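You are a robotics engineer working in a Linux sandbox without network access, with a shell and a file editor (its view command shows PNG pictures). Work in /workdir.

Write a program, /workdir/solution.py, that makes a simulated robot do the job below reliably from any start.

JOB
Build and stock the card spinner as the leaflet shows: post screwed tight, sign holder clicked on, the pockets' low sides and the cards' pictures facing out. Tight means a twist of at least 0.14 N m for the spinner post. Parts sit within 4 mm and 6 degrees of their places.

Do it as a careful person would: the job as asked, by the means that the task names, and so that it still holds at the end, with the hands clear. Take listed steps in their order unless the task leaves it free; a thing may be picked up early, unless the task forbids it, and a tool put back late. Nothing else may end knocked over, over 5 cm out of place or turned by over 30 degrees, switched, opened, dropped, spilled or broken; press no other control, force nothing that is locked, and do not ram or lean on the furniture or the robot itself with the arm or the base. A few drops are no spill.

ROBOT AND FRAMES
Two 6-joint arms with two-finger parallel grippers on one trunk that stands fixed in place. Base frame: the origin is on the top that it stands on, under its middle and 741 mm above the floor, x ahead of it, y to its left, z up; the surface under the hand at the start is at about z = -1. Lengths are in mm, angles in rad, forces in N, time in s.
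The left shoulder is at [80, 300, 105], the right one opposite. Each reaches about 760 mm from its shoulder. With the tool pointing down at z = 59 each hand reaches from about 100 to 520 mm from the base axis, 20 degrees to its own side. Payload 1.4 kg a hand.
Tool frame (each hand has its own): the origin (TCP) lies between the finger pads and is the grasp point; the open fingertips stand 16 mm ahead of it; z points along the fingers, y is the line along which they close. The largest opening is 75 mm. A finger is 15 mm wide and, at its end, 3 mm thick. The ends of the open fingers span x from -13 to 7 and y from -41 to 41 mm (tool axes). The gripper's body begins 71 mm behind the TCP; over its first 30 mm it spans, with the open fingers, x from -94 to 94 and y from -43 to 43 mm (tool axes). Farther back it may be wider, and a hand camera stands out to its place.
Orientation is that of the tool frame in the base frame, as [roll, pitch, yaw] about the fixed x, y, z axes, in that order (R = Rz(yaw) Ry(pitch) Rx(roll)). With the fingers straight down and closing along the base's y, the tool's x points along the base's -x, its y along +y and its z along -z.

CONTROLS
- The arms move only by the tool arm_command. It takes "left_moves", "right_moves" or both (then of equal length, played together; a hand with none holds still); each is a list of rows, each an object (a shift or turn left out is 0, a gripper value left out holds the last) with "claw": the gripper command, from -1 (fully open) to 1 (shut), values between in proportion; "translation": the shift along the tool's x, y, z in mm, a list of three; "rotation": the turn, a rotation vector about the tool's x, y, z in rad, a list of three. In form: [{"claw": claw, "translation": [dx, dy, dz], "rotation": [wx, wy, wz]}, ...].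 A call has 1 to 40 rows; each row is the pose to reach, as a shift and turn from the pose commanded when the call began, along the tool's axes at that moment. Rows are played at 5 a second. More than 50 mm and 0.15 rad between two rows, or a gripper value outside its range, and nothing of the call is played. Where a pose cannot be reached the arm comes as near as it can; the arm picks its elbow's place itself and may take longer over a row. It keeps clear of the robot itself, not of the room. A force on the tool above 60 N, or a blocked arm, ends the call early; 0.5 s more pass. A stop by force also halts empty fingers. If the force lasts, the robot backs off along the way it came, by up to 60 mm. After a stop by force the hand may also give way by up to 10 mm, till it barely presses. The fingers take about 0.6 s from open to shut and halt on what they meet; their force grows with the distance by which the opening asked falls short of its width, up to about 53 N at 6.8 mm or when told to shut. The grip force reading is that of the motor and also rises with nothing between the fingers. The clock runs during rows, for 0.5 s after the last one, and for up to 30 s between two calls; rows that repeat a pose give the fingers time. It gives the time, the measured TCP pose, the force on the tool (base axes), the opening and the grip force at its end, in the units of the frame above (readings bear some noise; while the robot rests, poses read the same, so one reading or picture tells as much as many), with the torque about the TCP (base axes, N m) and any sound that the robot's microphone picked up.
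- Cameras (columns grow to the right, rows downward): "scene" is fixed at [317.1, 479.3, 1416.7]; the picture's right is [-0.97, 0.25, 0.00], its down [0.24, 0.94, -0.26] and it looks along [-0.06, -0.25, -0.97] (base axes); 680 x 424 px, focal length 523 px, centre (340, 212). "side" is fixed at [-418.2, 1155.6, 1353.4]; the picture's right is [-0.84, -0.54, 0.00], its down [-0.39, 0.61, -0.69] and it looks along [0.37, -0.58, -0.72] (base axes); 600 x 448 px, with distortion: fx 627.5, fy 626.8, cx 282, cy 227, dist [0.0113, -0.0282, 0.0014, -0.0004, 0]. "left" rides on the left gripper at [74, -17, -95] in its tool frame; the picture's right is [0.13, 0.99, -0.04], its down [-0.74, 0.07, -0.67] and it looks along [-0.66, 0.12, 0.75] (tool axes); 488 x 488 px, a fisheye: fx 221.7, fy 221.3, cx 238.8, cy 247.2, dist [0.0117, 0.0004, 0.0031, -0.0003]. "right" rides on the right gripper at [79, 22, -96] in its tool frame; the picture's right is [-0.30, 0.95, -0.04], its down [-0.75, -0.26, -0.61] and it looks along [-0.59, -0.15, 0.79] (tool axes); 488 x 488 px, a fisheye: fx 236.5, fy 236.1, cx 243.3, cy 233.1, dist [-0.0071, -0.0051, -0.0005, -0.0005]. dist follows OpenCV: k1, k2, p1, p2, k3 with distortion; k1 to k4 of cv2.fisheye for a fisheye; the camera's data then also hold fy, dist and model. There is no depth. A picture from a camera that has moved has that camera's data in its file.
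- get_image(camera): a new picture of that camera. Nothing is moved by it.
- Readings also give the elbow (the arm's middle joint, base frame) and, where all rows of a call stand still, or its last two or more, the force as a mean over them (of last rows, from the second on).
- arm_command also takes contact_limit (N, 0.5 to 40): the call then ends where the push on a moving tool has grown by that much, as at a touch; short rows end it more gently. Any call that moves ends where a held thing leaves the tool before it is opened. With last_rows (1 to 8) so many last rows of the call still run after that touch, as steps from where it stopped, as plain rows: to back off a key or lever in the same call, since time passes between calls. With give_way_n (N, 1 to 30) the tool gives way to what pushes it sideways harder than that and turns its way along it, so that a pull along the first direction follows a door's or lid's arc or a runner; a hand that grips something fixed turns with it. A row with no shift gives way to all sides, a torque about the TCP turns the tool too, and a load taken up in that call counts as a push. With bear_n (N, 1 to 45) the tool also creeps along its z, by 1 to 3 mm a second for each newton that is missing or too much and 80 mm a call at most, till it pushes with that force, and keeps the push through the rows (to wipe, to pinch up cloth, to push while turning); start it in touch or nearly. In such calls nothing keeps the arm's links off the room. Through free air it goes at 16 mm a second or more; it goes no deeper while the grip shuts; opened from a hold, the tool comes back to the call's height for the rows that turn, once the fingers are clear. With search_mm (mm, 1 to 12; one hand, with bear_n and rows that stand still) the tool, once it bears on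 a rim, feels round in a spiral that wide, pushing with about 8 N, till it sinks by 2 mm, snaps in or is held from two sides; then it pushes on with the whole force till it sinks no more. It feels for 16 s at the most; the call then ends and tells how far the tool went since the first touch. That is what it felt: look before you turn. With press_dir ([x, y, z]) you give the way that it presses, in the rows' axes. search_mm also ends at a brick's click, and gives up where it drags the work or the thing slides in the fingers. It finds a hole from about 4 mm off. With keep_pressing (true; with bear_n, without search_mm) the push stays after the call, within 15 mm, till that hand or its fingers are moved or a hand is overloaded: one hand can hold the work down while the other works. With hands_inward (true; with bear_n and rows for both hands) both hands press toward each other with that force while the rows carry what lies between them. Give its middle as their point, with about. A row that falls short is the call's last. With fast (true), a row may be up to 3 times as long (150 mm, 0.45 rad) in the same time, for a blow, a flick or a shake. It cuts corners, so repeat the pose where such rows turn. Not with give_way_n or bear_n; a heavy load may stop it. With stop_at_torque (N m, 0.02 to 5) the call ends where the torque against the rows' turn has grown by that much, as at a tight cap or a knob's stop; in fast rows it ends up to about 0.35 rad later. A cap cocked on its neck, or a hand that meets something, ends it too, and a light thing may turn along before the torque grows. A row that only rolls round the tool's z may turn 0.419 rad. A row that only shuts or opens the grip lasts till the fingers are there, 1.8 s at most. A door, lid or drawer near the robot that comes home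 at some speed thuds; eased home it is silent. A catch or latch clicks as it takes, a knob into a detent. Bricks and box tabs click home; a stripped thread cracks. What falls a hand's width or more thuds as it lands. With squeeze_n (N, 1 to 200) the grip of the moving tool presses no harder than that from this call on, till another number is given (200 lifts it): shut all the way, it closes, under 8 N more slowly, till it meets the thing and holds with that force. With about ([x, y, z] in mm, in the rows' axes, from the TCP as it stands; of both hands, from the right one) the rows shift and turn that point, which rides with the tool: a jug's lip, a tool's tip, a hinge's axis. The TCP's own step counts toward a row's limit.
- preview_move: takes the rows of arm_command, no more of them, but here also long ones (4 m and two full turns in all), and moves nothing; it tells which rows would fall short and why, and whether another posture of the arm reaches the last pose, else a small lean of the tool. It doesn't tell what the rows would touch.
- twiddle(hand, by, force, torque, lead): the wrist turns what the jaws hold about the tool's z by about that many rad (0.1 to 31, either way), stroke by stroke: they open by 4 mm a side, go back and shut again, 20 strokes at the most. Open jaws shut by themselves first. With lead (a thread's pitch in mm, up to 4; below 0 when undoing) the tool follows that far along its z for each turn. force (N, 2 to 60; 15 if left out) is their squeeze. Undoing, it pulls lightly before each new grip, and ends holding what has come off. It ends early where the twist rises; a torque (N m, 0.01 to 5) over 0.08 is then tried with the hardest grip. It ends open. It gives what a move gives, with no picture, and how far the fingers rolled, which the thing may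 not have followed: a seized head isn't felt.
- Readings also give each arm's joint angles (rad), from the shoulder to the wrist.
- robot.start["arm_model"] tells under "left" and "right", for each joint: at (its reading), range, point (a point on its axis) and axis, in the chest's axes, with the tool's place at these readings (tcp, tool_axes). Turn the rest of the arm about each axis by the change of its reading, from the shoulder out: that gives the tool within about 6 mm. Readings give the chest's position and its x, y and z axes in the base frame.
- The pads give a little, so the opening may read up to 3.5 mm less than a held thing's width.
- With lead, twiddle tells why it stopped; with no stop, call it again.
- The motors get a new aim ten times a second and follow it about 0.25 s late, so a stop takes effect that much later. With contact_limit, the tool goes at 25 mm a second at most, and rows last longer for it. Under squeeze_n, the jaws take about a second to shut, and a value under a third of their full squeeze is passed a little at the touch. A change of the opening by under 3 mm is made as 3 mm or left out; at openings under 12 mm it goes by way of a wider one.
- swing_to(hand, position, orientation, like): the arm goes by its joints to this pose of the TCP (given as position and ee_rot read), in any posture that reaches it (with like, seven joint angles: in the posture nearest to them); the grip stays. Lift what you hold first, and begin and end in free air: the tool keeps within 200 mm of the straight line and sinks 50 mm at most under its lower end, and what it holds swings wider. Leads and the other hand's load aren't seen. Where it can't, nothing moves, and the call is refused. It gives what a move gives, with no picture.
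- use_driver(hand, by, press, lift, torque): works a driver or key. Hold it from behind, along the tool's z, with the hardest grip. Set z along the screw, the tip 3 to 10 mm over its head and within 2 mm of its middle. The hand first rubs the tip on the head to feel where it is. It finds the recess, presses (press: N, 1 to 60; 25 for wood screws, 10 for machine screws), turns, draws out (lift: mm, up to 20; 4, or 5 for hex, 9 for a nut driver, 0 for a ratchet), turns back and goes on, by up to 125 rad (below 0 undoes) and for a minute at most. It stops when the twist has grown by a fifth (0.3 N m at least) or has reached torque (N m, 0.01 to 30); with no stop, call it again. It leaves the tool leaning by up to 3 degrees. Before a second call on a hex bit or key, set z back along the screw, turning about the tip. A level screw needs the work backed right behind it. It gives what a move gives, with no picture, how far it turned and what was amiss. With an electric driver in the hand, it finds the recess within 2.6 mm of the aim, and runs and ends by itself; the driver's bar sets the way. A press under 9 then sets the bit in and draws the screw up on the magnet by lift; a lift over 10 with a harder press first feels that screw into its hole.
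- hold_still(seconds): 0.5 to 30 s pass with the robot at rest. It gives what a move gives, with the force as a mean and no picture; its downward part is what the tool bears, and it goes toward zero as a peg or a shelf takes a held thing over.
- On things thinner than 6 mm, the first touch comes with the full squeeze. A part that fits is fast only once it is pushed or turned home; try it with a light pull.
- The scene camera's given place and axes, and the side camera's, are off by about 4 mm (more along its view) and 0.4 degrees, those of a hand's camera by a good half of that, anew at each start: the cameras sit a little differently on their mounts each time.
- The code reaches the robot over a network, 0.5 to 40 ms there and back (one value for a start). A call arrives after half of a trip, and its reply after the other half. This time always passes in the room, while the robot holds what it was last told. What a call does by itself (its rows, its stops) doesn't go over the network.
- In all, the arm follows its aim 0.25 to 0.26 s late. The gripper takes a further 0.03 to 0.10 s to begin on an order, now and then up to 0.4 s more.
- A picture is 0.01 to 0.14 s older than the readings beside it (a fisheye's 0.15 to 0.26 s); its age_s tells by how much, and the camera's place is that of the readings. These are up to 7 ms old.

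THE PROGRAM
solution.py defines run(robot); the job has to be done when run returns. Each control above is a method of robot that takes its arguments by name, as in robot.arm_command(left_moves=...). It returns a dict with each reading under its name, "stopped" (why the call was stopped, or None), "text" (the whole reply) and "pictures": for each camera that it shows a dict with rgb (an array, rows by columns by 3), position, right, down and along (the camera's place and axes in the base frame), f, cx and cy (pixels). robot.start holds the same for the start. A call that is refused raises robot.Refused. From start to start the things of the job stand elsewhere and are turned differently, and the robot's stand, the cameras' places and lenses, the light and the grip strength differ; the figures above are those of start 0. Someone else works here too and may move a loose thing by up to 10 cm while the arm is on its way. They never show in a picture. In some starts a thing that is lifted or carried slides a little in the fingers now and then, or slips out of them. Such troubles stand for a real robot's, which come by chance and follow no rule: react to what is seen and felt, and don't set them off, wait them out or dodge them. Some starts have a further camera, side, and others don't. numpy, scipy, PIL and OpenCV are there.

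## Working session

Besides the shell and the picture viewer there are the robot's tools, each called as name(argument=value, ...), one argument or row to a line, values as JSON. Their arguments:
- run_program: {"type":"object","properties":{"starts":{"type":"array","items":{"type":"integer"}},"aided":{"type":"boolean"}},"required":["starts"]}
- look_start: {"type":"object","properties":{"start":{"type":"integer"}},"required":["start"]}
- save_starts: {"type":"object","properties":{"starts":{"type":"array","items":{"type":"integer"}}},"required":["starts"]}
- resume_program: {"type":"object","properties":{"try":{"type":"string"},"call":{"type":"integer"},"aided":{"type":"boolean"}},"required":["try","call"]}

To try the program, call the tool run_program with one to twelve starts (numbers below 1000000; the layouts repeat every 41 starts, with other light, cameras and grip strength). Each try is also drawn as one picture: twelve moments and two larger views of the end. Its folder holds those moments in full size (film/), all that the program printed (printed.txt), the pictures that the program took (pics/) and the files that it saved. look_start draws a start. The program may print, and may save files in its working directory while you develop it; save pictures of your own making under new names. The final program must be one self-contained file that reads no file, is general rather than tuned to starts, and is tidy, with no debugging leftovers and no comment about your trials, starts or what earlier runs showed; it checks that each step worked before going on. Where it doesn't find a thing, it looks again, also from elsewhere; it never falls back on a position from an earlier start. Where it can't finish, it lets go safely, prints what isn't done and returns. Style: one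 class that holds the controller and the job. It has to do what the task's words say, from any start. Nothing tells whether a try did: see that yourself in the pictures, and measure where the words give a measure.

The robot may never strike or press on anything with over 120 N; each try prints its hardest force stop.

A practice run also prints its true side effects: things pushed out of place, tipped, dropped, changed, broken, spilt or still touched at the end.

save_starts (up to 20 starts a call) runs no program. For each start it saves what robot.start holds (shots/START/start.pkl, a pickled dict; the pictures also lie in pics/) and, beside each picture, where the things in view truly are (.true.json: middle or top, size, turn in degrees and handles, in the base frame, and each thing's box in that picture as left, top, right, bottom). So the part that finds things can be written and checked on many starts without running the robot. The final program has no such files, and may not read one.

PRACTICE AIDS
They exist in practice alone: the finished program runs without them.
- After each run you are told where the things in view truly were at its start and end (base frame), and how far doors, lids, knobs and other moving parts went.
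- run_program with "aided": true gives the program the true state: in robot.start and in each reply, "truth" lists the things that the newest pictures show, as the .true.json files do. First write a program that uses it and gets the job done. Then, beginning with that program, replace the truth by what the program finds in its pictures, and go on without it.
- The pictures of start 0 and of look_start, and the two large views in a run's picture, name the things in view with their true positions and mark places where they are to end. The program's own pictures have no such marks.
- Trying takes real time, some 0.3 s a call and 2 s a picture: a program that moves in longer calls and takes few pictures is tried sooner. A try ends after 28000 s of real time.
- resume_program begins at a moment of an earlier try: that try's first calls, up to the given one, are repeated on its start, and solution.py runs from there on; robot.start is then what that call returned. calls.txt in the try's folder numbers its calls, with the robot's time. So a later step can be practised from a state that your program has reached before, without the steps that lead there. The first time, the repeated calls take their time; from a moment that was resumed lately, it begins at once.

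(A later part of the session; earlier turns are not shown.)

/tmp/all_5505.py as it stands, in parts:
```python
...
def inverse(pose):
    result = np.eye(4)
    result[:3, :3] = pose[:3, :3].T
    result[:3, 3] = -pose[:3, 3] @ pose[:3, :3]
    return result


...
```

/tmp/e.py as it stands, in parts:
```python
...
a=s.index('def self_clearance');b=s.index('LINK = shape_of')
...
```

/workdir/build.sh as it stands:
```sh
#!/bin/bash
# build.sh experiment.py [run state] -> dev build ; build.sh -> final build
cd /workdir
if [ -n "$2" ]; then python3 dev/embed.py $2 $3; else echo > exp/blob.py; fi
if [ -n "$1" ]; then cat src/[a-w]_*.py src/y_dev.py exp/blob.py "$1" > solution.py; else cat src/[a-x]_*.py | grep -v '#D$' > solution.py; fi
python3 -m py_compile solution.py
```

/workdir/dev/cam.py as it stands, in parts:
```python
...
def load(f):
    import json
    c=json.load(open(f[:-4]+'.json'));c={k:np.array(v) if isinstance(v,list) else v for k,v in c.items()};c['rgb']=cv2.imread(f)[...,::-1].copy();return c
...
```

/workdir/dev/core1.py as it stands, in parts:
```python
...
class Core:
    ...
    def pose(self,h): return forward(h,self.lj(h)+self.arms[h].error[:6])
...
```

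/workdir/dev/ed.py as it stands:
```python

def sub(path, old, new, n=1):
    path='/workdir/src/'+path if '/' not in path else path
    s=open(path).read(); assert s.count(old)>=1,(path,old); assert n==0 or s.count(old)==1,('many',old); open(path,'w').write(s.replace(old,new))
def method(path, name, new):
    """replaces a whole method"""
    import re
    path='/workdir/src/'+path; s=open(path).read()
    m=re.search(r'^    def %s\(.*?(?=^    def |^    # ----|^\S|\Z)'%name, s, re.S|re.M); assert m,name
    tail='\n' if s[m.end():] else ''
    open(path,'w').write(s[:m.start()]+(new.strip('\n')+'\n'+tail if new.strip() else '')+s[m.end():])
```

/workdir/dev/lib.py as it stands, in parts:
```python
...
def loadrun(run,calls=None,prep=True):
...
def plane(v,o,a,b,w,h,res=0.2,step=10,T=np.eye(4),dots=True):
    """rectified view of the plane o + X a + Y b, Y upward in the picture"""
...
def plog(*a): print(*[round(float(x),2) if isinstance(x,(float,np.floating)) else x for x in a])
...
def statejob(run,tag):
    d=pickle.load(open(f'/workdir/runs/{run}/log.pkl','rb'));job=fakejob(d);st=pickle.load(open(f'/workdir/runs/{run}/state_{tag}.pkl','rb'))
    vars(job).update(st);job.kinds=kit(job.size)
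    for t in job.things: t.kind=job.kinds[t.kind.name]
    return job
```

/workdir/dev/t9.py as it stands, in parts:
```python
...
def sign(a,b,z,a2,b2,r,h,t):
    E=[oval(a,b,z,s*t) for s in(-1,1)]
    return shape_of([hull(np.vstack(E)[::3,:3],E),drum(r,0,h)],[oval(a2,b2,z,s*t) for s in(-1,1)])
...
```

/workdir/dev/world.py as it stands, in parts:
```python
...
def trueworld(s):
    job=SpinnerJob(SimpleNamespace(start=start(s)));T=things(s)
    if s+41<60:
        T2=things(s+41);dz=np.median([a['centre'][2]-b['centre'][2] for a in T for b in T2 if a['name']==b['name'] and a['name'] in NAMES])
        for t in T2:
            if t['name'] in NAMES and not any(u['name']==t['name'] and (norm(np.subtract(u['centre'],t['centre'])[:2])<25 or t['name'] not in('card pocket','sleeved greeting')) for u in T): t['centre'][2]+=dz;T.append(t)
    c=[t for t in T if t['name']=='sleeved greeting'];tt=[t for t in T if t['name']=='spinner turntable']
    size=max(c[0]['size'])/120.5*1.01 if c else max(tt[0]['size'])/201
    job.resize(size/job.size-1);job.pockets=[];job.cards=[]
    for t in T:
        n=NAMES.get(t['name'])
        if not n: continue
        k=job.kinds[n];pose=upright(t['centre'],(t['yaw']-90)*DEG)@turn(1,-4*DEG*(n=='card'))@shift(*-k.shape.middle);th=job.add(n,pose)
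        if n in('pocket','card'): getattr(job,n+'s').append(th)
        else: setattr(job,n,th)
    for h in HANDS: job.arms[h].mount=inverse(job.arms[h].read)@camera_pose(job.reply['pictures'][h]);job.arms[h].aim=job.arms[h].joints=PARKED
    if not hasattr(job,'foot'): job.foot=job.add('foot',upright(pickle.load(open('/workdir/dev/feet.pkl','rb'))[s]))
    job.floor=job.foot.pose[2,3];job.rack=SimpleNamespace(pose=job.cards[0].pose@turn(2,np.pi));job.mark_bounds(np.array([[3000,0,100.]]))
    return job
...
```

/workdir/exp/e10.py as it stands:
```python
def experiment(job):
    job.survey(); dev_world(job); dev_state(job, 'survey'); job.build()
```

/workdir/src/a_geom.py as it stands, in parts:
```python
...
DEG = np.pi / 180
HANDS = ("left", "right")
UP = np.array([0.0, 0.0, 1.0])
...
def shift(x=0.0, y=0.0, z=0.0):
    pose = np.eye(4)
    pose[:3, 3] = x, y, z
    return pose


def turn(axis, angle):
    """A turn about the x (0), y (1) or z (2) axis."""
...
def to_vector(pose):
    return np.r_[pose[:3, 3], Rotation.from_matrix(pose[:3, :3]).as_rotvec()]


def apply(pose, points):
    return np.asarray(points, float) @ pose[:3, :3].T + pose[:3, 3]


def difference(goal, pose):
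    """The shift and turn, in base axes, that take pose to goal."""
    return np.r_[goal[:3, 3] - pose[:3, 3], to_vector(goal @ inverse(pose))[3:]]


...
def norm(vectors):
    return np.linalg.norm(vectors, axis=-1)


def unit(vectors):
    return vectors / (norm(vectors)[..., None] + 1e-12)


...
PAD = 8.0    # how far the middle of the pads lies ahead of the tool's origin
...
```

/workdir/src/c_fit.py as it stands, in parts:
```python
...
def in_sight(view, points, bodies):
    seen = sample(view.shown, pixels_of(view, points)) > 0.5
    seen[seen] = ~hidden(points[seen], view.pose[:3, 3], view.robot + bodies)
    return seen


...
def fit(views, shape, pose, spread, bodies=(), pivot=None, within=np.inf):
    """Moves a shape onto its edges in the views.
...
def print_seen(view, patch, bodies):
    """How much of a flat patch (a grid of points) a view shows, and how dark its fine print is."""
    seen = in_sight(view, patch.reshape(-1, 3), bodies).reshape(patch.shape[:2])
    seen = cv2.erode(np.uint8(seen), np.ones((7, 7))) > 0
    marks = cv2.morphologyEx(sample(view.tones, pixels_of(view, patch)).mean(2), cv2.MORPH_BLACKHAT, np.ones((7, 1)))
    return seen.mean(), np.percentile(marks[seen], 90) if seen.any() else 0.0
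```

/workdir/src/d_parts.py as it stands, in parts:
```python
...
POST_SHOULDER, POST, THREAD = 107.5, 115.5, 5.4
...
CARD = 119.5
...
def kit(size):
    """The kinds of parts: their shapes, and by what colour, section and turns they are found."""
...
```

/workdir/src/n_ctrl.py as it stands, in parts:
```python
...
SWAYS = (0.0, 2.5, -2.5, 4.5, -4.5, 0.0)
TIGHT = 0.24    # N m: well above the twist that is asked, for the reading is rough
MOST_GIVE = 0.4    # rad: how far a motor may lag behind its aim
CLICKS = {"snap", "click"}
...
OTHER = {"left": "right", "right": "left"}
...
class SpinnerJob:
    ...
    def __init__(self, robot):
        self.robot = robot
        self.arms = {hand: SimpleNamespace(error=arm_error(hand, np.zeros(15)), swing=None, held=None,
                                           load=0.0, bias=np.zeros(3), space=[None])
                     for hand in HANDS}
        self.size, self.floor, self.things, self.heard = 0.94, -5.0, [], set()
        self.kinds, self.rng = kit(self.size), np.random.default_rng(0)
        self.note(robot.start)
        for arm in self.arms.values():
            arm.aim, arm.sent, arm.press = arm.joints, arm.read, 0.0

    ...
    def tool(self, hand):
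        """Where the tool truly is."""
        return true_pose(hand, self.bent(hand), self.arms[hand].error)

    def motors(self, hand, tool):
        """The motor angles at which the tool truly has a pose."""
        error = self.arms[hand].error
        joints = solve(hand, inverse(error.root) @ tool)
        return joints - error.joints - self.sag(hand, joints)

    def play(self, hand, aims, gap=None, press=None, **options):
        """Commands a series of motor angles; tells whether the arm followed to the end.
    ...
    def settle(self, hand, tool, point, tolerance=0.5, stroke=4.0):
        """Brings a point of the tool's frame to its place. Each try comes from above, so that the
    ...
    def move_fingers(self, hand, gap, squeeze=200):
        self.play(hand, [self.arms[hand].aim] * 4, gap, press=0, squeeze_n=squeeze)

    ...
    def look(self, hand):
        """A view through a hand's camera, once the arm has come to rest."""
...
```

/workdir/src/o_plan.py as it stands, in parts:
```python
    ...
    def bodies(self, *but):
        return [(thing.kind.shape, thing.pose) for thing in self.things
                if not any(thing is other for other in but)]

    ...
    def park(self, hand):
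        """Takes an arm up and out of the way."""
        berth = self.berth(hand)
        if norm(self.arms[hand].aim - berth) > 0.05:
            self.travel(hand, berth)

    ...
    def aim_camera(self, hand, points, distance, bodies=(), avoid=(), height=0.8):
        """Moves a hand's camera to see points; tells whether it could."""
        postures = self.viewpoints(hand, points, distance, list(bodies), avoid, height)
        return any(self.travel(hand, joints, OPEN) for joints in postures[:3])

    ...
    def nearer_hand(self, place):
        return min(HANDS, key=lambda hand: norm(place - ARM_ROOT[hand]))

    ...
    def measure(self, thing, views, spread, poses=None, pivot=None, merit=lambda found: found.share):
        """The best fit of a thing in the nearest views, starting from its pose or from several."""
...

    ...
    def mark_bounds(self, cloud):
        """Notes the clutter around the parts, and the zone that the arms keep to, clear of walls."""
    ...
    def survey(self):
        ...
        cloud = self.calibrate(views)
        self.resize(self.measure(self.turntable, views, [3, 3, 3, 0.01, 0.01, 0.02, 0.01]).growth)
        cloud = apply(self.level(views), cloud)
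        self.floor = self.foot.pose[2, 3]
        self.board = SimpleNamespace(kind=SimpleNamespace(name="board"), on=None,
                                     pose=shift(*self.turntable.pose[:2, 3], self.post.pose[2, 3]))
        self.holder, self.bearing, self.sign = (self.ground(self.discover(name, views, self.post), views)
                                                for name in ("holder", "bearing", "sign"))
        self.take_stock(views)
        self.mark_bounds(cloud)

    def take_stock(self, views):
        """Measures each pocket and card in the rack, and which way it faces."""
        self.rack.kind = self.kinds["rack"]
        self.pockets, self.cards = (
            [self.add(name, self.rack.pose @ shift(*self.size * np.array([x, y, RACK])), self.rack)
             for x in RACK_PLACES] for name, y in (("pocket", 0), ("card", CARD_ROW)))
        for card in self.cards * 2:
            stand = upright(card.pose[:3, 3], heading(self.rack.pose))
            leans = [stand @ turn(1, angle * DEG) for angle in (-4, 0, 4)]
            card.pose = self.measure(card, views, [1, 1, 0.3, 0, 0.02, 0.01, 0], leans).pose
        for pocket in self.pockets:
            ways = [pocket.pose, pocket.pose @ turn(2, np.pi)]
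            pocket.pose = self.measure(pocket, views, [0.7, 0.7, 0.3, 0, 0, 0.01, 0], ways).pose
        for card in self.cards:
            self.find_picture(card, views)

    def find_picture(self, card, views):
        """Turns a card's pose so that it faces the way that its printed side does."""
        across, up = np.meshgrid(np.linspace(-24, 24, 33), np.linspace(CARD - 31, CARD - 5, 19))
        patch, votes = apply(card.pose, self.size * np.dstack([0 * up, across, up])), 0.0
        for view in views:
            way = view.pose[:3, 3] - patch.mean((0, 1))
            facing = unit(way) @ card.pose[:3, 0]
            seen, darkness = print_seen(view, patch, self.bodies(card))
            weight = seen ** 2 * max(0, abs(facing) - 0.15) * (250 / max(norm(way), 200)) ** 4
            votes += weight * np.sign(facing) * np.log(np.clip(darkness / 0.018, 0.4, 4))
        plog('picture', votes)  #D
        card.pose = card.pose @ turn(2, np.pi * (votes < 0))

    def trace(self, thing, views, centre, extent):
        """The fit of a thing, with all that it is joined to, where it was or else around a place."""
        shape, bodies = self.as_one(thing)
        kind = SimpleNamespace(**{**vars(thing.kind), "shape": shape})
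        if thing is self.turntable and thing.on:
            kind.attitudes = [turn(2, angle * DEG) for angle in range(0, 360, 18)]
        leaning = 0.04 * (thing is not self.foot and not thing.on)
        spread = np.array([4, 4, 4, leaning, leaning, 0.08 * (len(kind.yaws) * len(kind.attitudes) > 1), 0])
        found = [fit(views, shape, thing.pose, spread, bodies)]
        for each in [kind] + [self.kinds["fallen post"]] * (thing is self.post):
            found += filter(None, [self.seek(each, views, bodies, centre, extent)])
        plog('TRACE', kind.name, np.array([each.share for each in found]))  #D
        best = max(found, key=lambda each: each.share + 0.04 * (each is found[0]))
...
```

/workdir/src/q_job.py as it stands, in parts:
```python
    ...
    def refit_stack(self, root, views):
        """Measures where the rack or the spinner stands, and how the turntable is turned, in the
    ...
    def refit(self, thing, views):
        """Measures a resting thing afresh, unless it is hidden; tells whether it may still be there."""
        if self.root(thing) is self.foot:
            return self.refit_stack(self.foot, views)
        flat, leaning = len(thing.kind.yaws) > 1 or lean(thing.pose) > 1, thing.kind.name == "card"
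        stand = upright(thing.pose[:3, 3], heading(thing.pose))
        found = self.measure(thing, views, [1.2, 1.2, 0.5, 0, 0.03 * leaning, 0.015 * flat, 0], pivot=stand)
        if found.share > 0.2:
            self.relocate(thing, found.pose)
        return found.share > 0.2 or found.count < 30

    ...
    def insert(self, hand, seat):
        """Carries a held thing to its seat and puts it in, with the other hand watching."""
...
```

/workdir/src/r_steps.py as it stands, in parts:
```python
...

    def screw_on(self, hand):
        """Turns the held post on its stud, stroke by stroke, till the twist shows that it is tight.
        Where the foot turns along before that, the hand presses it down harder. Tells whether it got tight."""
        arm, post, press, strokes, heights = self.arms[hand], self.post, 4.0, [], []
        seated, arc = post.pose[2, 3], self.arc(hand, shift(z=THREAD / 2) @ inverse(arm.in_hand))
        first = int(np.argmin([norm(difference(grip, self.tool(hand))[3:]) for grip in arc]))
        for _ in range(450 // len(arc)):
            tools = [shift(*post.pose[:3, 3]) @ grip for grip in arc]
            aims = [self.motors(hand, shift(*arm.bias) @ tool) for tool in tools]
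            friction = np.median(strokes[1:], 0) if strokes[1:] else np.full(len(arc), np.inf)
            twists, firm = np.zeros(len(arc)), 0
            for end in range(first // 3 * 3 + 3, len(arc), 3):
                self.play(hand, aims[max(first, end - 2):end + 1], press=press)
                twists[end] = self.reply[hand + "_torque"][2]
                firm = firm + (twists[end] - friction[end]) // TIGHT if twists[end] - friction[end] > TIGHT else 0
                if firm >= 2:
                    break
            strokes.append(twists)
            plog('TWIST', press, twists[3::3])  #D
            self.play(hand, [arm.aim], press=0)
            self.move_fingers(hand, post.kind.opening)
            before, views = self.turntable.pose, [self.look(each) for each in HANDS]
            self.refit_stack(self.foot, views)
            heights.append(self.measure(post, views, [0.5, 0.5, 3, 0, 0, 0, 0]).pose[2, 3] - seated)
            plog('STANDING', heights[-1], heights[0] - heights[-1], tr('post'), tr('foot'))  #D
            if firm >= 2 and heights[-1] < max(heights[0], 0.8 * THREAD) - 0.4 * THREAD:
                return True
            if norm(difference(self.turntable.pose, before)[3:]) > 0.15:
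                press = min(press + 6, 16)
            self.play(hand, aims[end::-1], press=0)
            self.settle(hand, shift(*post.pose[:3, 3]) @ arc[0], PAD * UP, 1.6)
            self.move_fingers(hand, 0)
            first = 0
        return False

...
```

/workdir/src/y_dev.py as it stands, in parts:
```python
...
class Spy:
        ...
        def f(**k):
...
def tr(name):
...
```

```bash
cd /workdir && python3 - <<'EOF'
import sys
sys.path.insert(0,'/workdir/dev')
from ed import *
sub('n_ctrl.py', '''TIGHT = 0.24    # N m: well above the twist that is asked, for the reading is rough
''', '''TIGHT, FIRM = 0.14, 0.24    # N m: the twist that is asked, and what the rough readings must show singly
''')
sub('n_ctrl.py', '''self.size, self.floor, self.things, self.heard = 0.94, -5.0, [], set()''', '''self.size, self.floor, self.things, self.twists, self.heard = 0.94, -5.0, [], [], set()''')
method('r_steps.py', 'screw_on', '''    def screw_on(self, hand):
        """Turns the held post on its stud, stroke by stroke, till it is down and the twist is firm or
        stays high. Where the foot turns along, the hand presses it down harder. Tells whether it is tight."""
        arm, post, press, heights = self.arms[hand], self.post, 4.0, []
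        seated, arc = post.pose[2, 3], self.arc(hand, shift(z=THREAD / 2) @ inverse(arm.in_hand))
        first = int(np.argmin([norm(difference(grip, self.tool(hand))[3:]) for grip in arc]))
        for left in range(450 // len(arc), -1, -1):
            aims = [self.motors(hand, shift(*post.pose[:3, 3] + arm.bias) @ grip) for grip in arc]
            friction, firm = np.median(self.twists[:50] or [1.0]), 0    # the first turns go freely
            for end in range(first // 3 * 3 + 3, len(arc), 3):
                self.play(hand, aims[max(first, end - 2):end + 1], press=press)
                self.twists.append(self.reply[hand + "_torque"][2])
                twist = self.twists[-1] - friction
                firm = firm + twist // FIRM if twist > FIRM else 0
                if firm >= 2:
                    break
            plog('TWIST', press, friction, np.array(self.twists[-((end - first + 2) // 3):]))  #D
            self.play(hand, [arm.aim], press=0)
            self.move_fingers(hand, post.kind.opening)
            before, views = self.turntable.pose, [self.look(each) for each in HANDS]
            self.refit_stack(self.foot, views)
            heights.append(self.measure(post, views, [0.5, 0.5, 3, 0, 0, 0, 0]).pose[2, 3] - seated)
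            plog('STANDING', heights[-1], heights[0] - heights[-1], tr('post'), tr('foot'))  #D
            lasting = np.median(self.twists[-24:]) - friction > TIGHT * (1.25 if left else 1)
            if (firm >= 2 or lasting) and heights[-1] < max(heights[0], 0.8 * THREAD) - 0.4 * THREAD:
                return True
            if norm(difference(self.turntable.pose, before)[3:]) > 0.15:
                press = min(press + 6, 16)
            self.play(hand, aims[end::-1], press=0)
            self.settle(hand, shift(*post.pose[:3, 3]) @ arc[0], PAD * UP, 1.6)
            self.move_fingers(hand, 0)
            first = 0
        return False
''')
EOF
cat src/p_hand.py
```

```text
    # ------------------------------------------------------------------------ planning a move

    def strain(self, hand, tool, gap, touching):
        """How near a tool pose brings an arm to the end of its reach, or to other things, and how
        much lower it takes one finger than the other."""
        joints = self.motors(hand, tool)
        room = joint_room(joints)
        clearance = self.clearance(hand, joints, gap, touching=touching) if room > 0.03 else -1
        if clearance < 0:
            return np.inf
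        stretch = norm(chain(hand, joints)[0][3] - ARM_ROOT[hand])
        return (3 * max(0, 1 - clearance / 16) ** 2 + max(0, 2.5 - clearance) + max(0, 1 - room / 0.2) ** 2
                + max(0, stretch - 400) / 100 + 0.3 * joints[4] ** 2 + 30 * max(0, abs(tool[2, 1]) - 0.1))

    def way_out(self, hand, kind, pose, grip, touching=()):
        """The strain and the pose at which the open fingers are clear of a thing: above it, drawn
        back from it, or beside it."""
        tool = pose @ grip
        height = apply(pose, kind.shape.corners)[:, 2].max() - apply(tool, PAD * UP)[2] + 22
        width = 18 - apply(inverse(grip), kind.shape.corners)[:, 0].min()
        ways = [(0.0, height * UP), (0.0, tool[:3, 2] * height / tool[2, 2]),
                (1.0, -width * unit(tool[:3, 0] * [1, 1, 0]) / abs(tool[2, 2]))]
        best = np.inf, shift(z=height) @ tool
        for detour, way in ways:
            if detour < best[0]:
                clear = shift(*way) @ tool
                best = min(best, (detour + self.strain(hand, clear, kind.opening, touching), clear), key=FIRST)
        return best

    def awkwardness(self, hand, kind, pose, grip, rise, touching):
        """The greatest strain in gripping a thing at a pose, lifting it there and leaving it."""
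        worst = 0
        for height in (rise, 0):
            worst = max(worst, self.strain(hand, shift(z=height) @ pose @ grip, kind.opening, touching))
            if worst == np.inf:
                return worst
        return max(worst, self.way_out(hand, kind, pose, grip, touching)[0])

    def stack(self, thing):
        """A thing and all that sits on it."""
        return [thing] + [each for other in self.things if other.on is thing for each in self.stack(other)]

    def seats(self, kind):
        """The free seats for a kind of part on the spinner."""
        parts = self.stack(self.foot)
        taken = [part.pose[:3, 3] for part in parts if part.kind.name.endswith(kind.name)]
        return [seat_on(host, pose, kind.depth) for host in parts if host.kind.name == kind.host for pose in kind.seats
                if all(norm((host.pose @ pose)[:3, 3] - place) > 20 for place in taken)]

    def headroom(self, seat):
        """How high over its seat a thing is clear of it."""
        return seat.depth + HOVER + 6 + self.size * (HIGH_WALL - LOW_WALL) * (seat.on.kind.name == "pocket")

    def is_shallow(self, kind, grip):
        """Whether a grip has the edge of a pocket or the sign by the fingertips alone."""
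        return kind.thickness < 6 and apply(grip, PAD * UP)[2] > kind.shape.corners[:, 2].max() - 6

    def way_to_take(self, thing, hand, grip):
        """The cost of picking a thing up with a hand and grip, and its turn that the grip is for."""
        kind, off_middle = thing.kind, apply(grip, PAD * UP)[1]
        strain, angle = min((self.awkwardness(hand, kind, thing.pose @ turn(2, angle), grip, kind.rise, [thing]), angle)
                            for angle in kind.alike)
        return strain + 2.5 * (1 + grip[2, 2]) + (off_middle / 30) ** 2 + 1.5 * self.is_shallow(kind, grip), angle

    def way_to_place(self, thing, hand, grip, seats):
        """The cost and the seat, of some, to which a hand takes a thing most easily in a grip."""
        swivelling = 2 if self.is_shallow(thing.kind, grip) else 10
        return min(((self.awkwardness(hand, thing.kind, seat.on.pose @ seat.pose, swivelled(grip, seat.swivel),
                                      self.headroom(seat), [thing, seat.on])
                     + (swivelling + 2 * abs(seat.swivel)) * (seat.swivel != 0), seat) for seat in seats),
                   key=FIRST, default=(np.inf, None))

    def spun_for(self, thing):
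        """What is turned to bring a part within reach: the sign itself in its cup, or else the turntable."""
        return thing if thing is self.sign else self.turntable

    def plan(self, things, seats, spins=(0.0,)):
        """The least awkward way to take one of some things to one of some seats, after one of some spins."""
        spun, spinning = self.spun_for(things[0]), len(spins) > 1
        best, unspun, placings = SimpleNamespace(cost=np.inf), spun.pose, {}
        self.relocate(spun, shift(z=-1000 * spinning) @ unspun)    # as if spun out of the way
        ways = [(0 if spinning and thing is spun else self.way_to_take(thing, hand, grip)[0], thing, hand, grip)
                for thing in things for grip in thing.kind.grips for hand in HANDS]
        for spin in sorted(spins, key=abs):
            self.relocate(spun, unspun @ turn(2, spin))
            toil, placings = (0.8 + 0.2 * abs(spin)) * (spin != 0), placings if spun is self.sign else {}
            for least, thing, hand, grip in sorted(ways, key=FIRST):
                if least + toil >= best.cost:
                    break
                if (hand, id(grip)) not in placings:
                    placings[hand, id(grip)] = self.way_to_place(thing, hand, grip, seats)
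                placing, seat = placings[hand, id(grip)]
                if least + toil + placing < best.cost:
                    taking, angle = self.way_to_take(thing, hand, grip)
                    if taking + toil + placing < best.cost:
                        seat = seat_on(seat.on, seat.pose @ turn(2, -angle), seat.depth, seat.swivel)
                        best = SimpleNamespace(cost=taking + toil + placing, thing=thing, hand=hand, spin=spin,
                                               seat=seat, grip=turn(2, angle) @ grip)
        self.relocate(spun, unspun)
        return best

    def resting_places(self, thing):
        """Free seats away from the spinner, where a part can be left and gripped anew."""
        kind = thing.kind
        if kind.name in ("pocket", "card"):
            row = CARD_ROW * (kind.name == "card")
            places = [(self.rack, (x, row, RACK), TAB, (0, np.pi)) for x in RACK_PLACES]
        else:
            yaws = np.arange(0, 180, 30) * DEG if kind.name == "sign" else np.arange(0, 360, 90) * DEG
            places = [(self.board, place, 0, yaws) for place in rim(60, 0, 4)[:, :3]]
            places += [(self.rack, (x, 42, RACK), 0, yaws) for x in RACK_PLACES[::2]]
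        seats = [seat_on(on, upright(self.size * np.array(place), yaw), self.size * depth)
                 for on, place, depth, yaws in places for yaw in yaws]
        return [seat for seat in seats
                if all(distance_to(shape, apply(inverse(pose) @ seat.on.pose @ seat.pose, kind.shape.corners)).min() > 12
                       for shape, pose in self.bodies(thing, seat.on))]

    def plan_relay(self, thing, seats, spins):
        """The least awkward way to set a thing down so that it can be taken on to one of some seats."""
        options, pose = [(np.inf, None)], thing.pose
        for place in self.resting_places(thing):
            first = self.plan([thing], [place])
            if first.cost < min(options, key=FIRST)[0]:
                thing.pose = place.on.pose @ place.pose
                options.append((first.cost + self.plan([thing], seats, spins).cost, first))
                thing.pose = pose
        return min(options, key=FIRST)

    def plan_room(self, thing):
        """A way to set the holder or the sign aside, if the stocked spinner would keep the hands from it."""
        pose, places = thing.pose, []
        below = self.holder.kind.seats[0] if thing is self.sign else np.eye(4)
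        seats = [seat_on(self.post, below @ each, thing.kind.depth) for each in thing.kind.seats]
        self.add("stock", self.turntable.pose)
        cost = min(self.way_to_take(thing, hand, grip)[0] for grip in thing.kind.grips for hand in HANDS)
        if cost > (6 if thing is self.sign else 2.6):
            for place in self.resting_places(thing):
                thing.pose = place.on.pose @ place.pose
                places += [place] if self.plan([thing], seats).cost < 3 else []
        thing.pose = pose
        self.things.pop()
        return self.plan([thing], places)

    def plan_spin(self, spun, angle):
        """The hand, the part and the grip that turn a thing farthest toward an angle, and the steps of that turn."""
        unspun, steps = spun.pose, []
        options = [(0.0, hand, part, turn(2, alike) @ grip) for part in self.stack(spun) if len(self.stack(part)) == 1
                   for grip in part.kind.grips if abs(apply(grip, PAD * UP)[1]) < 1
                   for alike in part.kind.alike for hand in HANDS]
        for step in np.linspace(0, angle, int(abs(angle) / 0.11) + 2):
            self.relocate(spun, unspun @ turn(2, step))
            going = [(max(cost, self.awkwardness(hand, part.kind, part.pose, grip, 0, [part]) + 1 + grip[2, 2]),
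                      hand, part, grip) for cost, hand, part, grip in options]
            going = [option for option in going if option[0] < (4.5 if spun is self.sign else 3)]
            if not going:
                break
            options, steps = going, steps + [step]
        self.relocate(spun, unspun)
        return *min(options, key=lambda option: option[0] + (option[2].kind.name != "pocket"))[1:], steps

    def seats_for(self, thing):
        """The free seats for a part; the sign may be turned in the fingers on the way."""
        seats = self.seats(thing.kind)
        return seats + [seat_on(seat.on, seat.pose, seat.depth, angle * DEG)
                        for seat in seats[::2] for angle in (-48, -32, -16, 16, 32, 48) if thing is self.sign]

    def plan_regrip(self, thing, last):
        """The hand and the grip, as upright as may be, for pushing a thing farther into its seat;
        failing others, those that held it last."""
        ways = [(99.0, last, inverse(self.arms[last].in_hand))]
        for hand, grip in itertools.product(HANDS, thing.kind.grips):
            cost, angle = self.way_to_take(thing, hand, grip)
            ways.append((cost + 6 * norm(grip[:2, 2]), hand, turn(2, angle) @ grip))
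        return min(ways, key=FIRST)[1:]

    def plan_held(self, hand, seats):
        """The way for a thing that is already in a hand: to one of some seats, or else to a resting place."""
        thing, grip = self.arms[hand].held, inverse(self.arms[hand].in_hand)
        cost, seat = self.way_to_place(thing, hand, grip, seats)
        if cost == np.inf:
            cost, seat = self.way_to_place(thing, hand, grip, self.resting_places(thing))
        return SimpleNamespace(cost=cost, thing=thing, hand=hand, spin=0.0, seat=seat, grip=grip)

    def next_move(self, waiting):
        """The plan for the next of some parts of one kind: to its seat, or to a better place."""
        kind, bare = waiting[0].kind, len(self.stack(self.turntable)) == 1
        seats, spins = self.seats_for(waiting[0]), [0.0]
        for hand, arm in self.arms.items():
            if arm.held:
                return self.plan_held(hand, seats if arm.held.kind is kind else [])
        for thing in (self.holder, self.sign) if bare and kind.name == "pocket" else ():
            if (move := self.plan_room(thing)).cost < np.inf:
                return move
        waiting = [thing for thing in waiting if not thing.on] or waiting    # what is astray comes first
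        if kind.name == "sign":
            spins += self.plan_spin(self.sign, 1.6)[3][3::2] + self.plan_spin(self.sign, -1.6)[3][3::2]
        elif waiting[0].on and not bare:
            spins = np.arange(-168, 181, 12) * DEG
        move = self.plan(waiting, seats, spins)
        if move.cost > (15 if kind.name == "sign" else 5):    # the sign barely stands by itself
            cost, relay = min((self.plan_relay(thing, self.seats(kind), spins) for thing in waiting), key=FIRST)
            move = relay if cost + 1 < move.cost else move
        return move
```

```bash
cd /workdir/dev && sed -n 60,100p lib.py | grep -n "def statejob" -A10; cat > t60.py <<'EOF'
from lib import *
run=sys.argv[1]; k=int(sys.argv[2])
job=statejob(run,'survey')
job=job[0] if isinstance(job,tuple) else job
call=[int(l.split()[2]) for l in open(glob.glob(f'/workdir/runs/{run}/trace.txt')[0]) if l.startswith('STATE survey')][0]
d=loadrun(run,calls=(0,call))
card=job.cards[k]
pose=card.pose if (card.pose[:3,0]@job.rack.pose[:3,0])>0 else card.pose@turn(2,np.pi)
across, up = np.meshgrid(np.linspace(-24, 24, 33), np.linspace(CARD - 31, CARD - 5, 19))
patch=apply(pose, job.size * np.dstack([0 * up, across, up]))
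ims=[]
for view in d['views']:
    way = view.pose[:3, 3] - patch.mean((0, 1))
    facing = unit(way) @ pose[:3, 0]
    seen, darkness = print_seen(view, patch, job.bodies(card))
    weight = seen ** 2 * max(0, abs(facing) - 0.15) * (250 / max(norm(way), 200)) ** 4
    if weight>0.02:
        print(view.call,view.hand,'dist %.0f facing %.2f seen %.2f dark %.3f w %.2f'%(norm(way),facing,seen,darkness,weight))
        im=plane(view,(0,0,0),(0,1,0),(0,0,1),(-50,50),(20,125),res=0.5,T=pose,dots=False)
        cv2.putText(im,'%d %.2f %.3f'%(view.call,facing,darkness),(2,200),0,.5,(255,0,0));ims.append(im)
while len(ims)%5: ims.append(0*ims[0])
cv2.imwrite('v.png',np.vstack([np.hstack(ims[i:i+5]) for i in range(0,len(ims),5)])[...,::-1])
EOF
rm -f v.png; python3 t60.py 049_start317 0
```

```text
19:def statejob(run,tag):
20-    d=pickle.load(open(f'/workdir/runs/{run}/log.pkl','rb'));job=fakejob(d);st=pickle.load(open(f'/workdir/runs/{run}/state_{tag}.pkl','rb'))
21-    vars(job).update(st);job.kinds=kit(job.size)
22-    for t in job.things: t.kind=job.kinds[t.kind.name]
23-    return job
45 right dist 150 facing 0.34 seen 0.28 dark 0.004 w 0.03
48 right dist 242 facing -0.20 seen 1.00 dark 0.011 w 0.06
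87 left dist 276 facing 0.72 seen 0.56 dark 0.042 w 0.12
103 right dist 123 facing -0.18 seen 1.00 dark 0.022 w 0.08
106 right dist 250 facing 0.79 seen 1.00 dark 0.029 w 0.64
```

View /workdir/dev/v.png

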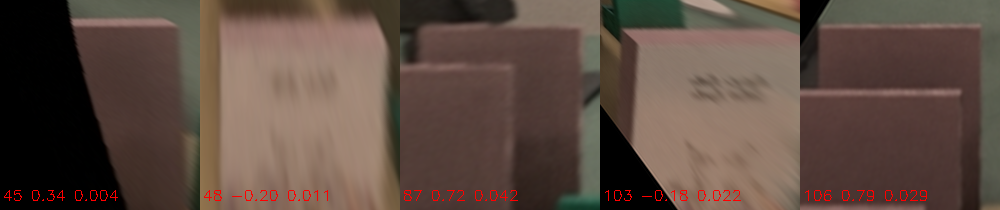

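```bash
cd /workdir && python3 - <<'EOF'
import sys
sys.path.insert(0,'/workdir/dev')
from ed import *
sub('c_fit.py', '''    seen = in_sight(view, patch.reshape(-1, 3), bodies).reshape(patch.shape[:2])
    seen = cv2.erode(np.uint8(seen), np.ones((7, 7))) > 0
''', '''    seen = np.all([in_sight(view, patch.reshape(-1, 3) - drop * UP, bodies) for drop in (0, 5)], axis=0)
    seen = cv2.erode(np.uint8(seen).reshape(patch.shape[:2]), np.ones((7, 7))) > 0
''')
method('o_plan.py', 'find_picture', '''    def find_picture(self, card, views):
        """Turns a card's pose so that it faces the way that its printed side does. While the views
        leave that in doubt, further ones are taken from either side."""
        across, up = np.meshgrid(np.linspace(-24, 24, 33), np.linspace(CARD - 31, CARD - 5, 19))
        patch = apply(card.pose, self.size * np.dstack([0 * up, across, up]))
        middle, (front, edgewise) = patch.mean((0, 1)), card.pose[:3, :2].T

        def vote(view):
            way = view.pose[:3, 3] - middle
            seen, darkness = print_seen(view, patch, self.bodies(card))
            weight = seen ** 2 * max(0, abs(unit(way) @ front) - 0.15) * (250 / max(norm(way), 200)) ** 4
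            return weight * np.sign(way @ front) * np.log(np.clip(darkness / 0.018, 0.4, 4))

        votes, nearer = sum(map(vote, views)), self.nearer_hand(middle)
        plog('picture0', votes)  #D
        for hand, side in itertools.product((nearer, OTHER[nearer]), (front, -front)):
            avoid = [middle + 200 * way for way in (edgewise, -edgewise, UP, -side)]
            if abs(votes) < 2 and self.aim_camera(hand, patch[0, ::16] + 3 * side, 170, self.bodies(), avoid):
                views.append(self.look(hand))
                votes += vote(views[-1])
                plog('picture+', hand, unit(views[-1].pose[:3, 3] - middle) @ front, vote(views[-1]))  #D
                self.park(hand)
        plog('picture', votes)  #D
        card.pose = card.pose @ turn(2, np.pi * (votes < 0))
''')
sub('o_plan.py', '''        self.take_stock(views)
        self.mark_bounds(cloud)
''', '''        self.take_stock(views)
        self.mark_bounds(cloud)
        for card in self.cards:
            self.find_picture(card, views)
''')
sub('o_plan.py', '''ways).pose
        for card in self.cards:
            self.find_picture(card, views)
''', '''ways).pose
''')
sub('o_plan.py', '"""Measures each pocket and card in the rack, and which way it faces."""', '"""Measures each card in the rack, and each pocket and which way it faces."""')
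EOF
cd dev; cat > t61.py <<'EOF'
from lib import *
import lib
for run in sys.argv[1:]:
    run=os.path.basename(run.rstrip('/'))
    job=statejob(run,'survey')
    call=[int(l.split()[2]) for l in open(glob.glob(f'/workdir/runs/{run}/trace.txt')[0]) if l.startswith('STATE survey')][0]
    d=loadrun(run,calls=(0,call));out=[]
    lib.plog=lambda *a: out.append(round(float(a[1]),1)) if a[0]=='picture0' else 0
    job.aim_camera=lambda *a,**k: False
    for card in job.cards:
        card.pose=card.pose if (card.pose[:3,0]@job.rack.pose[:3,0])>0 else card.pose@turn(2,np.pi)
        job.find_picture(card,d['views'])
    print(run,*out,flush=True)
EOF
export OMP_NUM_THREADS=1 OPENBLAS_NUM_THREADS=1; python3 t61.py ../runs/049* > /tmp/a.txt & python3 t61.py ../runs/043* ../runs/028_start138 > /tmp/b.txt; wait; cat /tmp/a.txt /tmp/b.txt; cd ..; dev/tt 049_start273 "MISHAP|FOUND|TRACE|MOVE card|world card|SLID" 200
```

```text
049_start245 -1.8 -3.1 -3.9 -0.8 -0.7
049_start273 -2.1 -4.3 -6.1 -7.9 -0.8
049_start287 -3.0 -7.5 -6.0 -4.6 -2.0
049_start288 -1.9 -5.1 -4.4 -3.4 -3.3
049_start303 -1.9 -3.8 -3.7 -3.4 -4.2
049_start307 -0.8 -2.9 -4.9 -5.0 -4.1
049_start317 -0.4 -4.0 -6.8 -3.4 -2.2
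049_start326 -2.7 -1.5 -3.3 -5.5 -8.4
043_start210 -0.5 -1.5 -4.6 -2.5 -3.4
043_start232 -3.0 -4.2 -5.6 -7.5 -1.2
043_start241 -2.5 -3.5 -3.6 -2.9 -2.8
043_start245 -0.9 -0.7 -1.5 -1.9 -1.6
043_start248 -3.4 -3.2 -1.7 -3.2 -1.7
043_start262 -2.9 -5.7 -6.1 -5.0 -2.4
 world card 281.9 -275.5 7.3 -167 err -3.2 -2.2 -2.3 yaw 0 tilt 3.5/4
 world card 321.7 -266.5 6.9 -167 err -3.3 -3.2 -2.7 yaw 0 tilt 3.3/4
 world card 361.6 -257.6 6.7 -167 err -2.9 -3.2 -2.8 yaw 0 tilt 2.8/3
 world card 401.7 -248.1 7. -167 err -2.8 -3.3 -2.6 yaw 0 tilt 4.0/4
 world card 441.3 -239.2 6.6 -167 err -3. -3.8 -2.9 yaw 0 tilt 2.6/3
MOVE card right 1.77 to pocket pitch 32 0. 0. 89. swivel 0 call 755 t 1254.6
MOVE card right 2.23 to pocket pitch 24 0. 0. 80. swivel 0 call 798 t 1340.7
MISHAP the card is not between the fingers call 807
TRACE turntable 0.51 0.52
FOUND turntable 0.51 4150 0.2 0. -1.1 -0. 0. 0.1 err -2.4 -3.4 -3.8 yaw -1 tilt 0.0/0
TRACE card 0.4
FOUND card 0.4 2686 2.4 0.9 -0.3 0. 0. -0.1 err -4.9 -4.2 -3.2 yaw 1 tilt 5.9/5
MOVE card right 2.14 to pocket pitch 24 0. 0. 80. swivel 0 call 845 t 1471.2
MOVE card right 1.46 to pocket pitch 24 0. 0. 72. swivel 0 call 916 t 1610.0
MOVE card right 3.71 to pocket pitch 24 0. 0. 89. swivel 0 call 979 t 1731.2
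MOVE card right 2.71 to pocket pitch 24 0. 0. 72. swivel 0 call 1062 t 1870.8Traceback (most recent call last):
  File "/workdir/dev/t61.py", line 5, in <module>
    job=statejob(run,'survey')
  File "/workdir/dev/lib.py", line 79, in statejob
    d=pickle.load(open(f'/workdir/runs/{run}/log.pkl','rb'));job=fakejob(d);st=pickle.load(open(f'/workdir/runs/{run}/state_{tag}.pkl','rb'))
                                                                                           ~~~~^^^^^^^^^^^^^^^^^^^^^^^^^^^^^^^^^^^^^^^^^^^^^
FileNotFoundError: [Errno 2] No such file or directory: '/workdir/runs/043_start273/state_survey.pkl'
```

```bash
cd /workdir; dev/seg 049_start273 798 809 | cut -c1-220
```

```text
 798 r follow<travel 19 166.3 -454 320 lag 2.2 0.3 1.3 F 0 0 -2 gap 16.6 0.1
STATE card5 798
MOVE card right 2.23 to pocket pitch 24 0 0 80 swivel 0 call 798
 799 r follow<travel 23 318.2 -271.8 142.6 lag 0.6 -0.3 1.4 F -1 1 0 gap 16.6 0.1
fit 116 card 801 share 0.29 87 d 0.8 0.1 -0 0 2.6 1.2 err -13.3 -6.1 -2.9 yaw 1 tilt 5.9/3
 settle -0.7 -1 -0.1 bias 0 0 0
 803 r take_hold 7 313 -271.6 100.6 lag -0 0.2 2.4 F 0 0 0 gap 16.6 0.2
 settle 0.2 -0.5 -2.8 -0.9 0.2 -0.3 -0.5 0.2 1.4 bias -0.5 -0.4 -3 
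 807 r move_fingers<take_hold 4 313.5 -272.4 92.4 lag 0.9 0.2 1.3 F 1 0 0 gap 0 45
MISHAP the card is not between the fingers call 807
STATE mishap807 807
 808 l move_fingers<recover 4 175.7 444 313.2 lag 1.5 -0.9 -2.2 F 1 -1 1 gap 75 0.2
 809 r move_fingers<recover 4 313.6 -272.4 92.3 lag 1 0.1 1.2 F 0 0 1 gap 14.1 0.1
```

```bash
cd /workdir/dev; cat > t62.py <<'EOF'
from lib import *
for run in sys.argv[1:]:
    run=os.path.basename(run.rstrip('/'))
    X=pickle.load(open(f'/workdir/runs/{run}/log.pkl','rb'))['extra']
    for i,x in enumerate(X):
        if x['name']=='card' and len(x['calls'])==1 and x['spread'][:3]==[1.2,1.2,0.5]:
            c=x['calls'][0];v=loadrun(run,calls=(c,c))['by'][c];K=kit(x['size']);B=[(K[n].shape,p) for n,p in x['others']]
            st=x['pivot'];F=[fit([v],K['card'].shape,p,x['spread'],B,st) for p in [x['start']]+[st@turn(1,a*DEG) for a in (-4,0,4)]]
            ang=lambda p: to_vector(inverse(st)@p)[4]/DEG
            top=lambda p: apply(inverse(st)@p,[0,0,110])[0]
            b=max(F,key=lambda f:f.share)
            if abs(top(b.pose)-top(F[0].pose))>0.7 or F[0].share<0.4: print(run,i,'start %.1f'%top(x['start']),*['| %.1f %.2f %d'%(top(f.pose),f.share,f.count) for f in F])
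            else: print('.',end='')
EOF
export OMP_NUM_THREADS=1 OPENBLAS_NUM_THREADS=1; python3 t62.py ../runs/049* > /tmp/a.txt & python3 t62.py ../runs/043* > /tmp/b.txt; wait; cat /tmp/a.txt /tmp/b.txt
```

```text
....049_start245 152 start -7.2 | 4.9 0.33 104 | -4.2 0.22 134 | 5.6 0.35 134 | 10.2 0.57 134
049_start273 106 start 6.8 | -3.1 0.43 145 | -8.1 0.73 129 | -8.1 0.73 128 | -5.2 0.48 129
049_start273 116 start 6.4 | 12.2 0.29 87 | -7.0 0.65 120 | -7.0 0.65 119 | 12.3 0.28 83
..............................................043_start245 123 start -7.8 | 1.1 0.28 91 | 1.2 0.27 90 | 6.9 0.56 97 | 6.9 0.57 97
.................
```

```bash
cd /workdir && python3 - <<'EOF'
import sys
sys.path.insert(0,'/workdir/dev')
from ed import *
sub('q_job.py', '''        found = self.measure(thing, views, [1.2, 1.2, 0.5, 0, 0.03 * leaning, 0.015 * flat, 0], pivot=stand)
''', '''        poses = [thing.pose] + [stand @ turn(1, angle * DEG) for angle in range(-6, 7, 3) if leaning]
        found = self.measure(thing, views, [1.2, 1.2, 0.5, 0, 0.03 * leaning, 0.015 * flat, 0], poses, stand)
''')
EOF
cd dev; cat > t63.py <<'EOF'
import sys,glob,re,collections
import numpy as np
S=collections.defaultdict(list)
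for f in sorted(sum([glob.glob(f'/workdir/runs/{r}*/trace.txt') for r in sys.argv[1:]],[])):
    L=open(f).read().split('\n');mv=False
    for l in L:
        if l.startswith('MOVE'): mv=True
        elif mv and l.startswith('fit'):
            m=re.match(r'fit (\d+) (.*?) \[(\d+)\] share \[(.*?)\] (\d+) d \[(.*?)\]',l);mv=False
            if m:
                sh=max(map(float,m[4].split()));d=np.array(m[6].split(),float);S[m[2]].append((sh,int(m[5]),np.hypot(*d[:2])))
                if sh<0.36 or np.hypot(*d[:2])>2.5: print(f.split('/')[3],l[:150])
for k,v in S.items(): v=np.array(v);print(k,len(v),np.percentile(v[:,0],[0,10,50]).round(2),np.percentile(v[:,1],[0,10,50]),np.percentile(v[:,2],[50,90,100]).round(1))
EOF
python3 t63.py 041 043 049; cd ..; ./build.sh exp/e10.py; grep -h "^SLID" runs/049*/trace.txt
```

```text
041_start206 fit 146 holder [1051] share [0.] 0 d [0. 0. 0. 0. 0. 0.] err [-2.4 -1.9 -2. ] tilt 0.0/0
041_start238 fit 107 card [850] share [0.62] 133 d [-3.3  0.4  0.2 -0.   1.9 -0.8] err [-1.2  2.5  0.2] yaw -0 tilt 3.4/4
041_start238 fit 150 sign [1133] share [0.31] 100 d [-0.1  1.  -0.1 -0.   0.  -0.9] err [-3.6  0.8  1. ] yaw -0 tilt 0.0/0
041_start239 fit 140 card [968] share [0.22] 71 d [ 0.5 -0.1  0.   0.   0.1  0.4] err [ 1.5  1.5 -3.5] yaw 0 tilt 1.4/3
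043_start210 fit 75 pocket [562] share [0.35] 207 d [-0.4 -1.3 -0.2  0.   0.  -0.8] err [-3.7 -2.7 -2.4] yaw -1 tilt 0.0/0
043_start241 fit 91 pocket [665] share [0.53] 242 d [-2.7 -0.4  0.1  0.  -0.   0.2] err [-5.8 -0.3  0.1] yaw 1 tilt 0.0/0
043_start245 fit 123 card [823] share [0.28] 91 d [ 2.1 -0.  -0.   0.   3.5 -0.9] err [-1.3  0.  -2. ] yaw -1 tilt 0.5/4
043_start274 fit 62 pocket [483] share [0.42] 166 d [-2.6 -1.1 -0.1  0.   0.   0. ] err [-5.  -5.  -2.8] yaw 0 tilt 0.0/0
049_start245 fit 152 card [1016] share [0.33] 104 d [ 2.5  0.4  0.  -0.   5.  -1. ] err [-0.5 -0.3 -0.5] yaw -1 tilt 1.3/4
049_start273 fit 116 card [801] share [0.29] 87 d [ 0.8  0.1 -0.   0.   2.6  1.2] err [-13.3  -6.1  -2.9] yaw 1 tilt 5.9/3
049_start288 fit 161 holder [1129] share [0.] 0 d [0. 0. 0. 0. 0. 0.] err [-2.6 -1.9 -1.6] tilt 0.0/0
049_start303 fit 167 sign [1132] share [0.34] 108 d [ 0.9  0.3 -0.  -0.   0.  -0.3] err [-4.9  2.6 -6.3] yaw -0 tilt 0.0/0
049_start317 fit 161 sign [1028] share [0.35] 105 d [-0.6 -0.6  0.2 -0.   0.  -0.5] err [-3.3  0.1 -1.2] yaw -1 tilt 0.0/0
bearing 24 [0.37 0.47 0.59] [ 61.   71.6 116.5] [0.9 1.6 2.1]
turntable 22 [0.51 0.59 0.64] [390.  400.2 443. ] [0.6 1.2 1.7]
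post 22 [0.5  0.62 0.65] [115.  117.  118.5] [0.8 1.2 1.3]
pocket 103 [0.35 0.43 0.57] [ 30. 146. 182.] [1.  2.1 2.8]
card 91 [0.22 0.53 0.65] [ 69.  88. 117.] [0.8 1.7 3.3]
holder 18 [0.   0.35 0.58] [ 0.  7. 72.] [0.9 2.2 2.5]
sign 19 [0.31 0.35 0.41] [ 91.   95.8 105. ] [0.9 1.4 1.7]
SLID bearing 1.18 1.38 [-0.8  0.2 -0.7 -3.8 -3.9  0. ]
SLID turntable 1.08 2.09 [-0.8  0.1 -3.3  1.4  2.7 -0.5]
SLID card 1.41 1.73 [-0.2 -0.1 -4.   0.1  0.1  0.1]
SLID card 0.97 1.42 [ 0.8 -0.3 -9.   0.1 -0.5  0.2]
```

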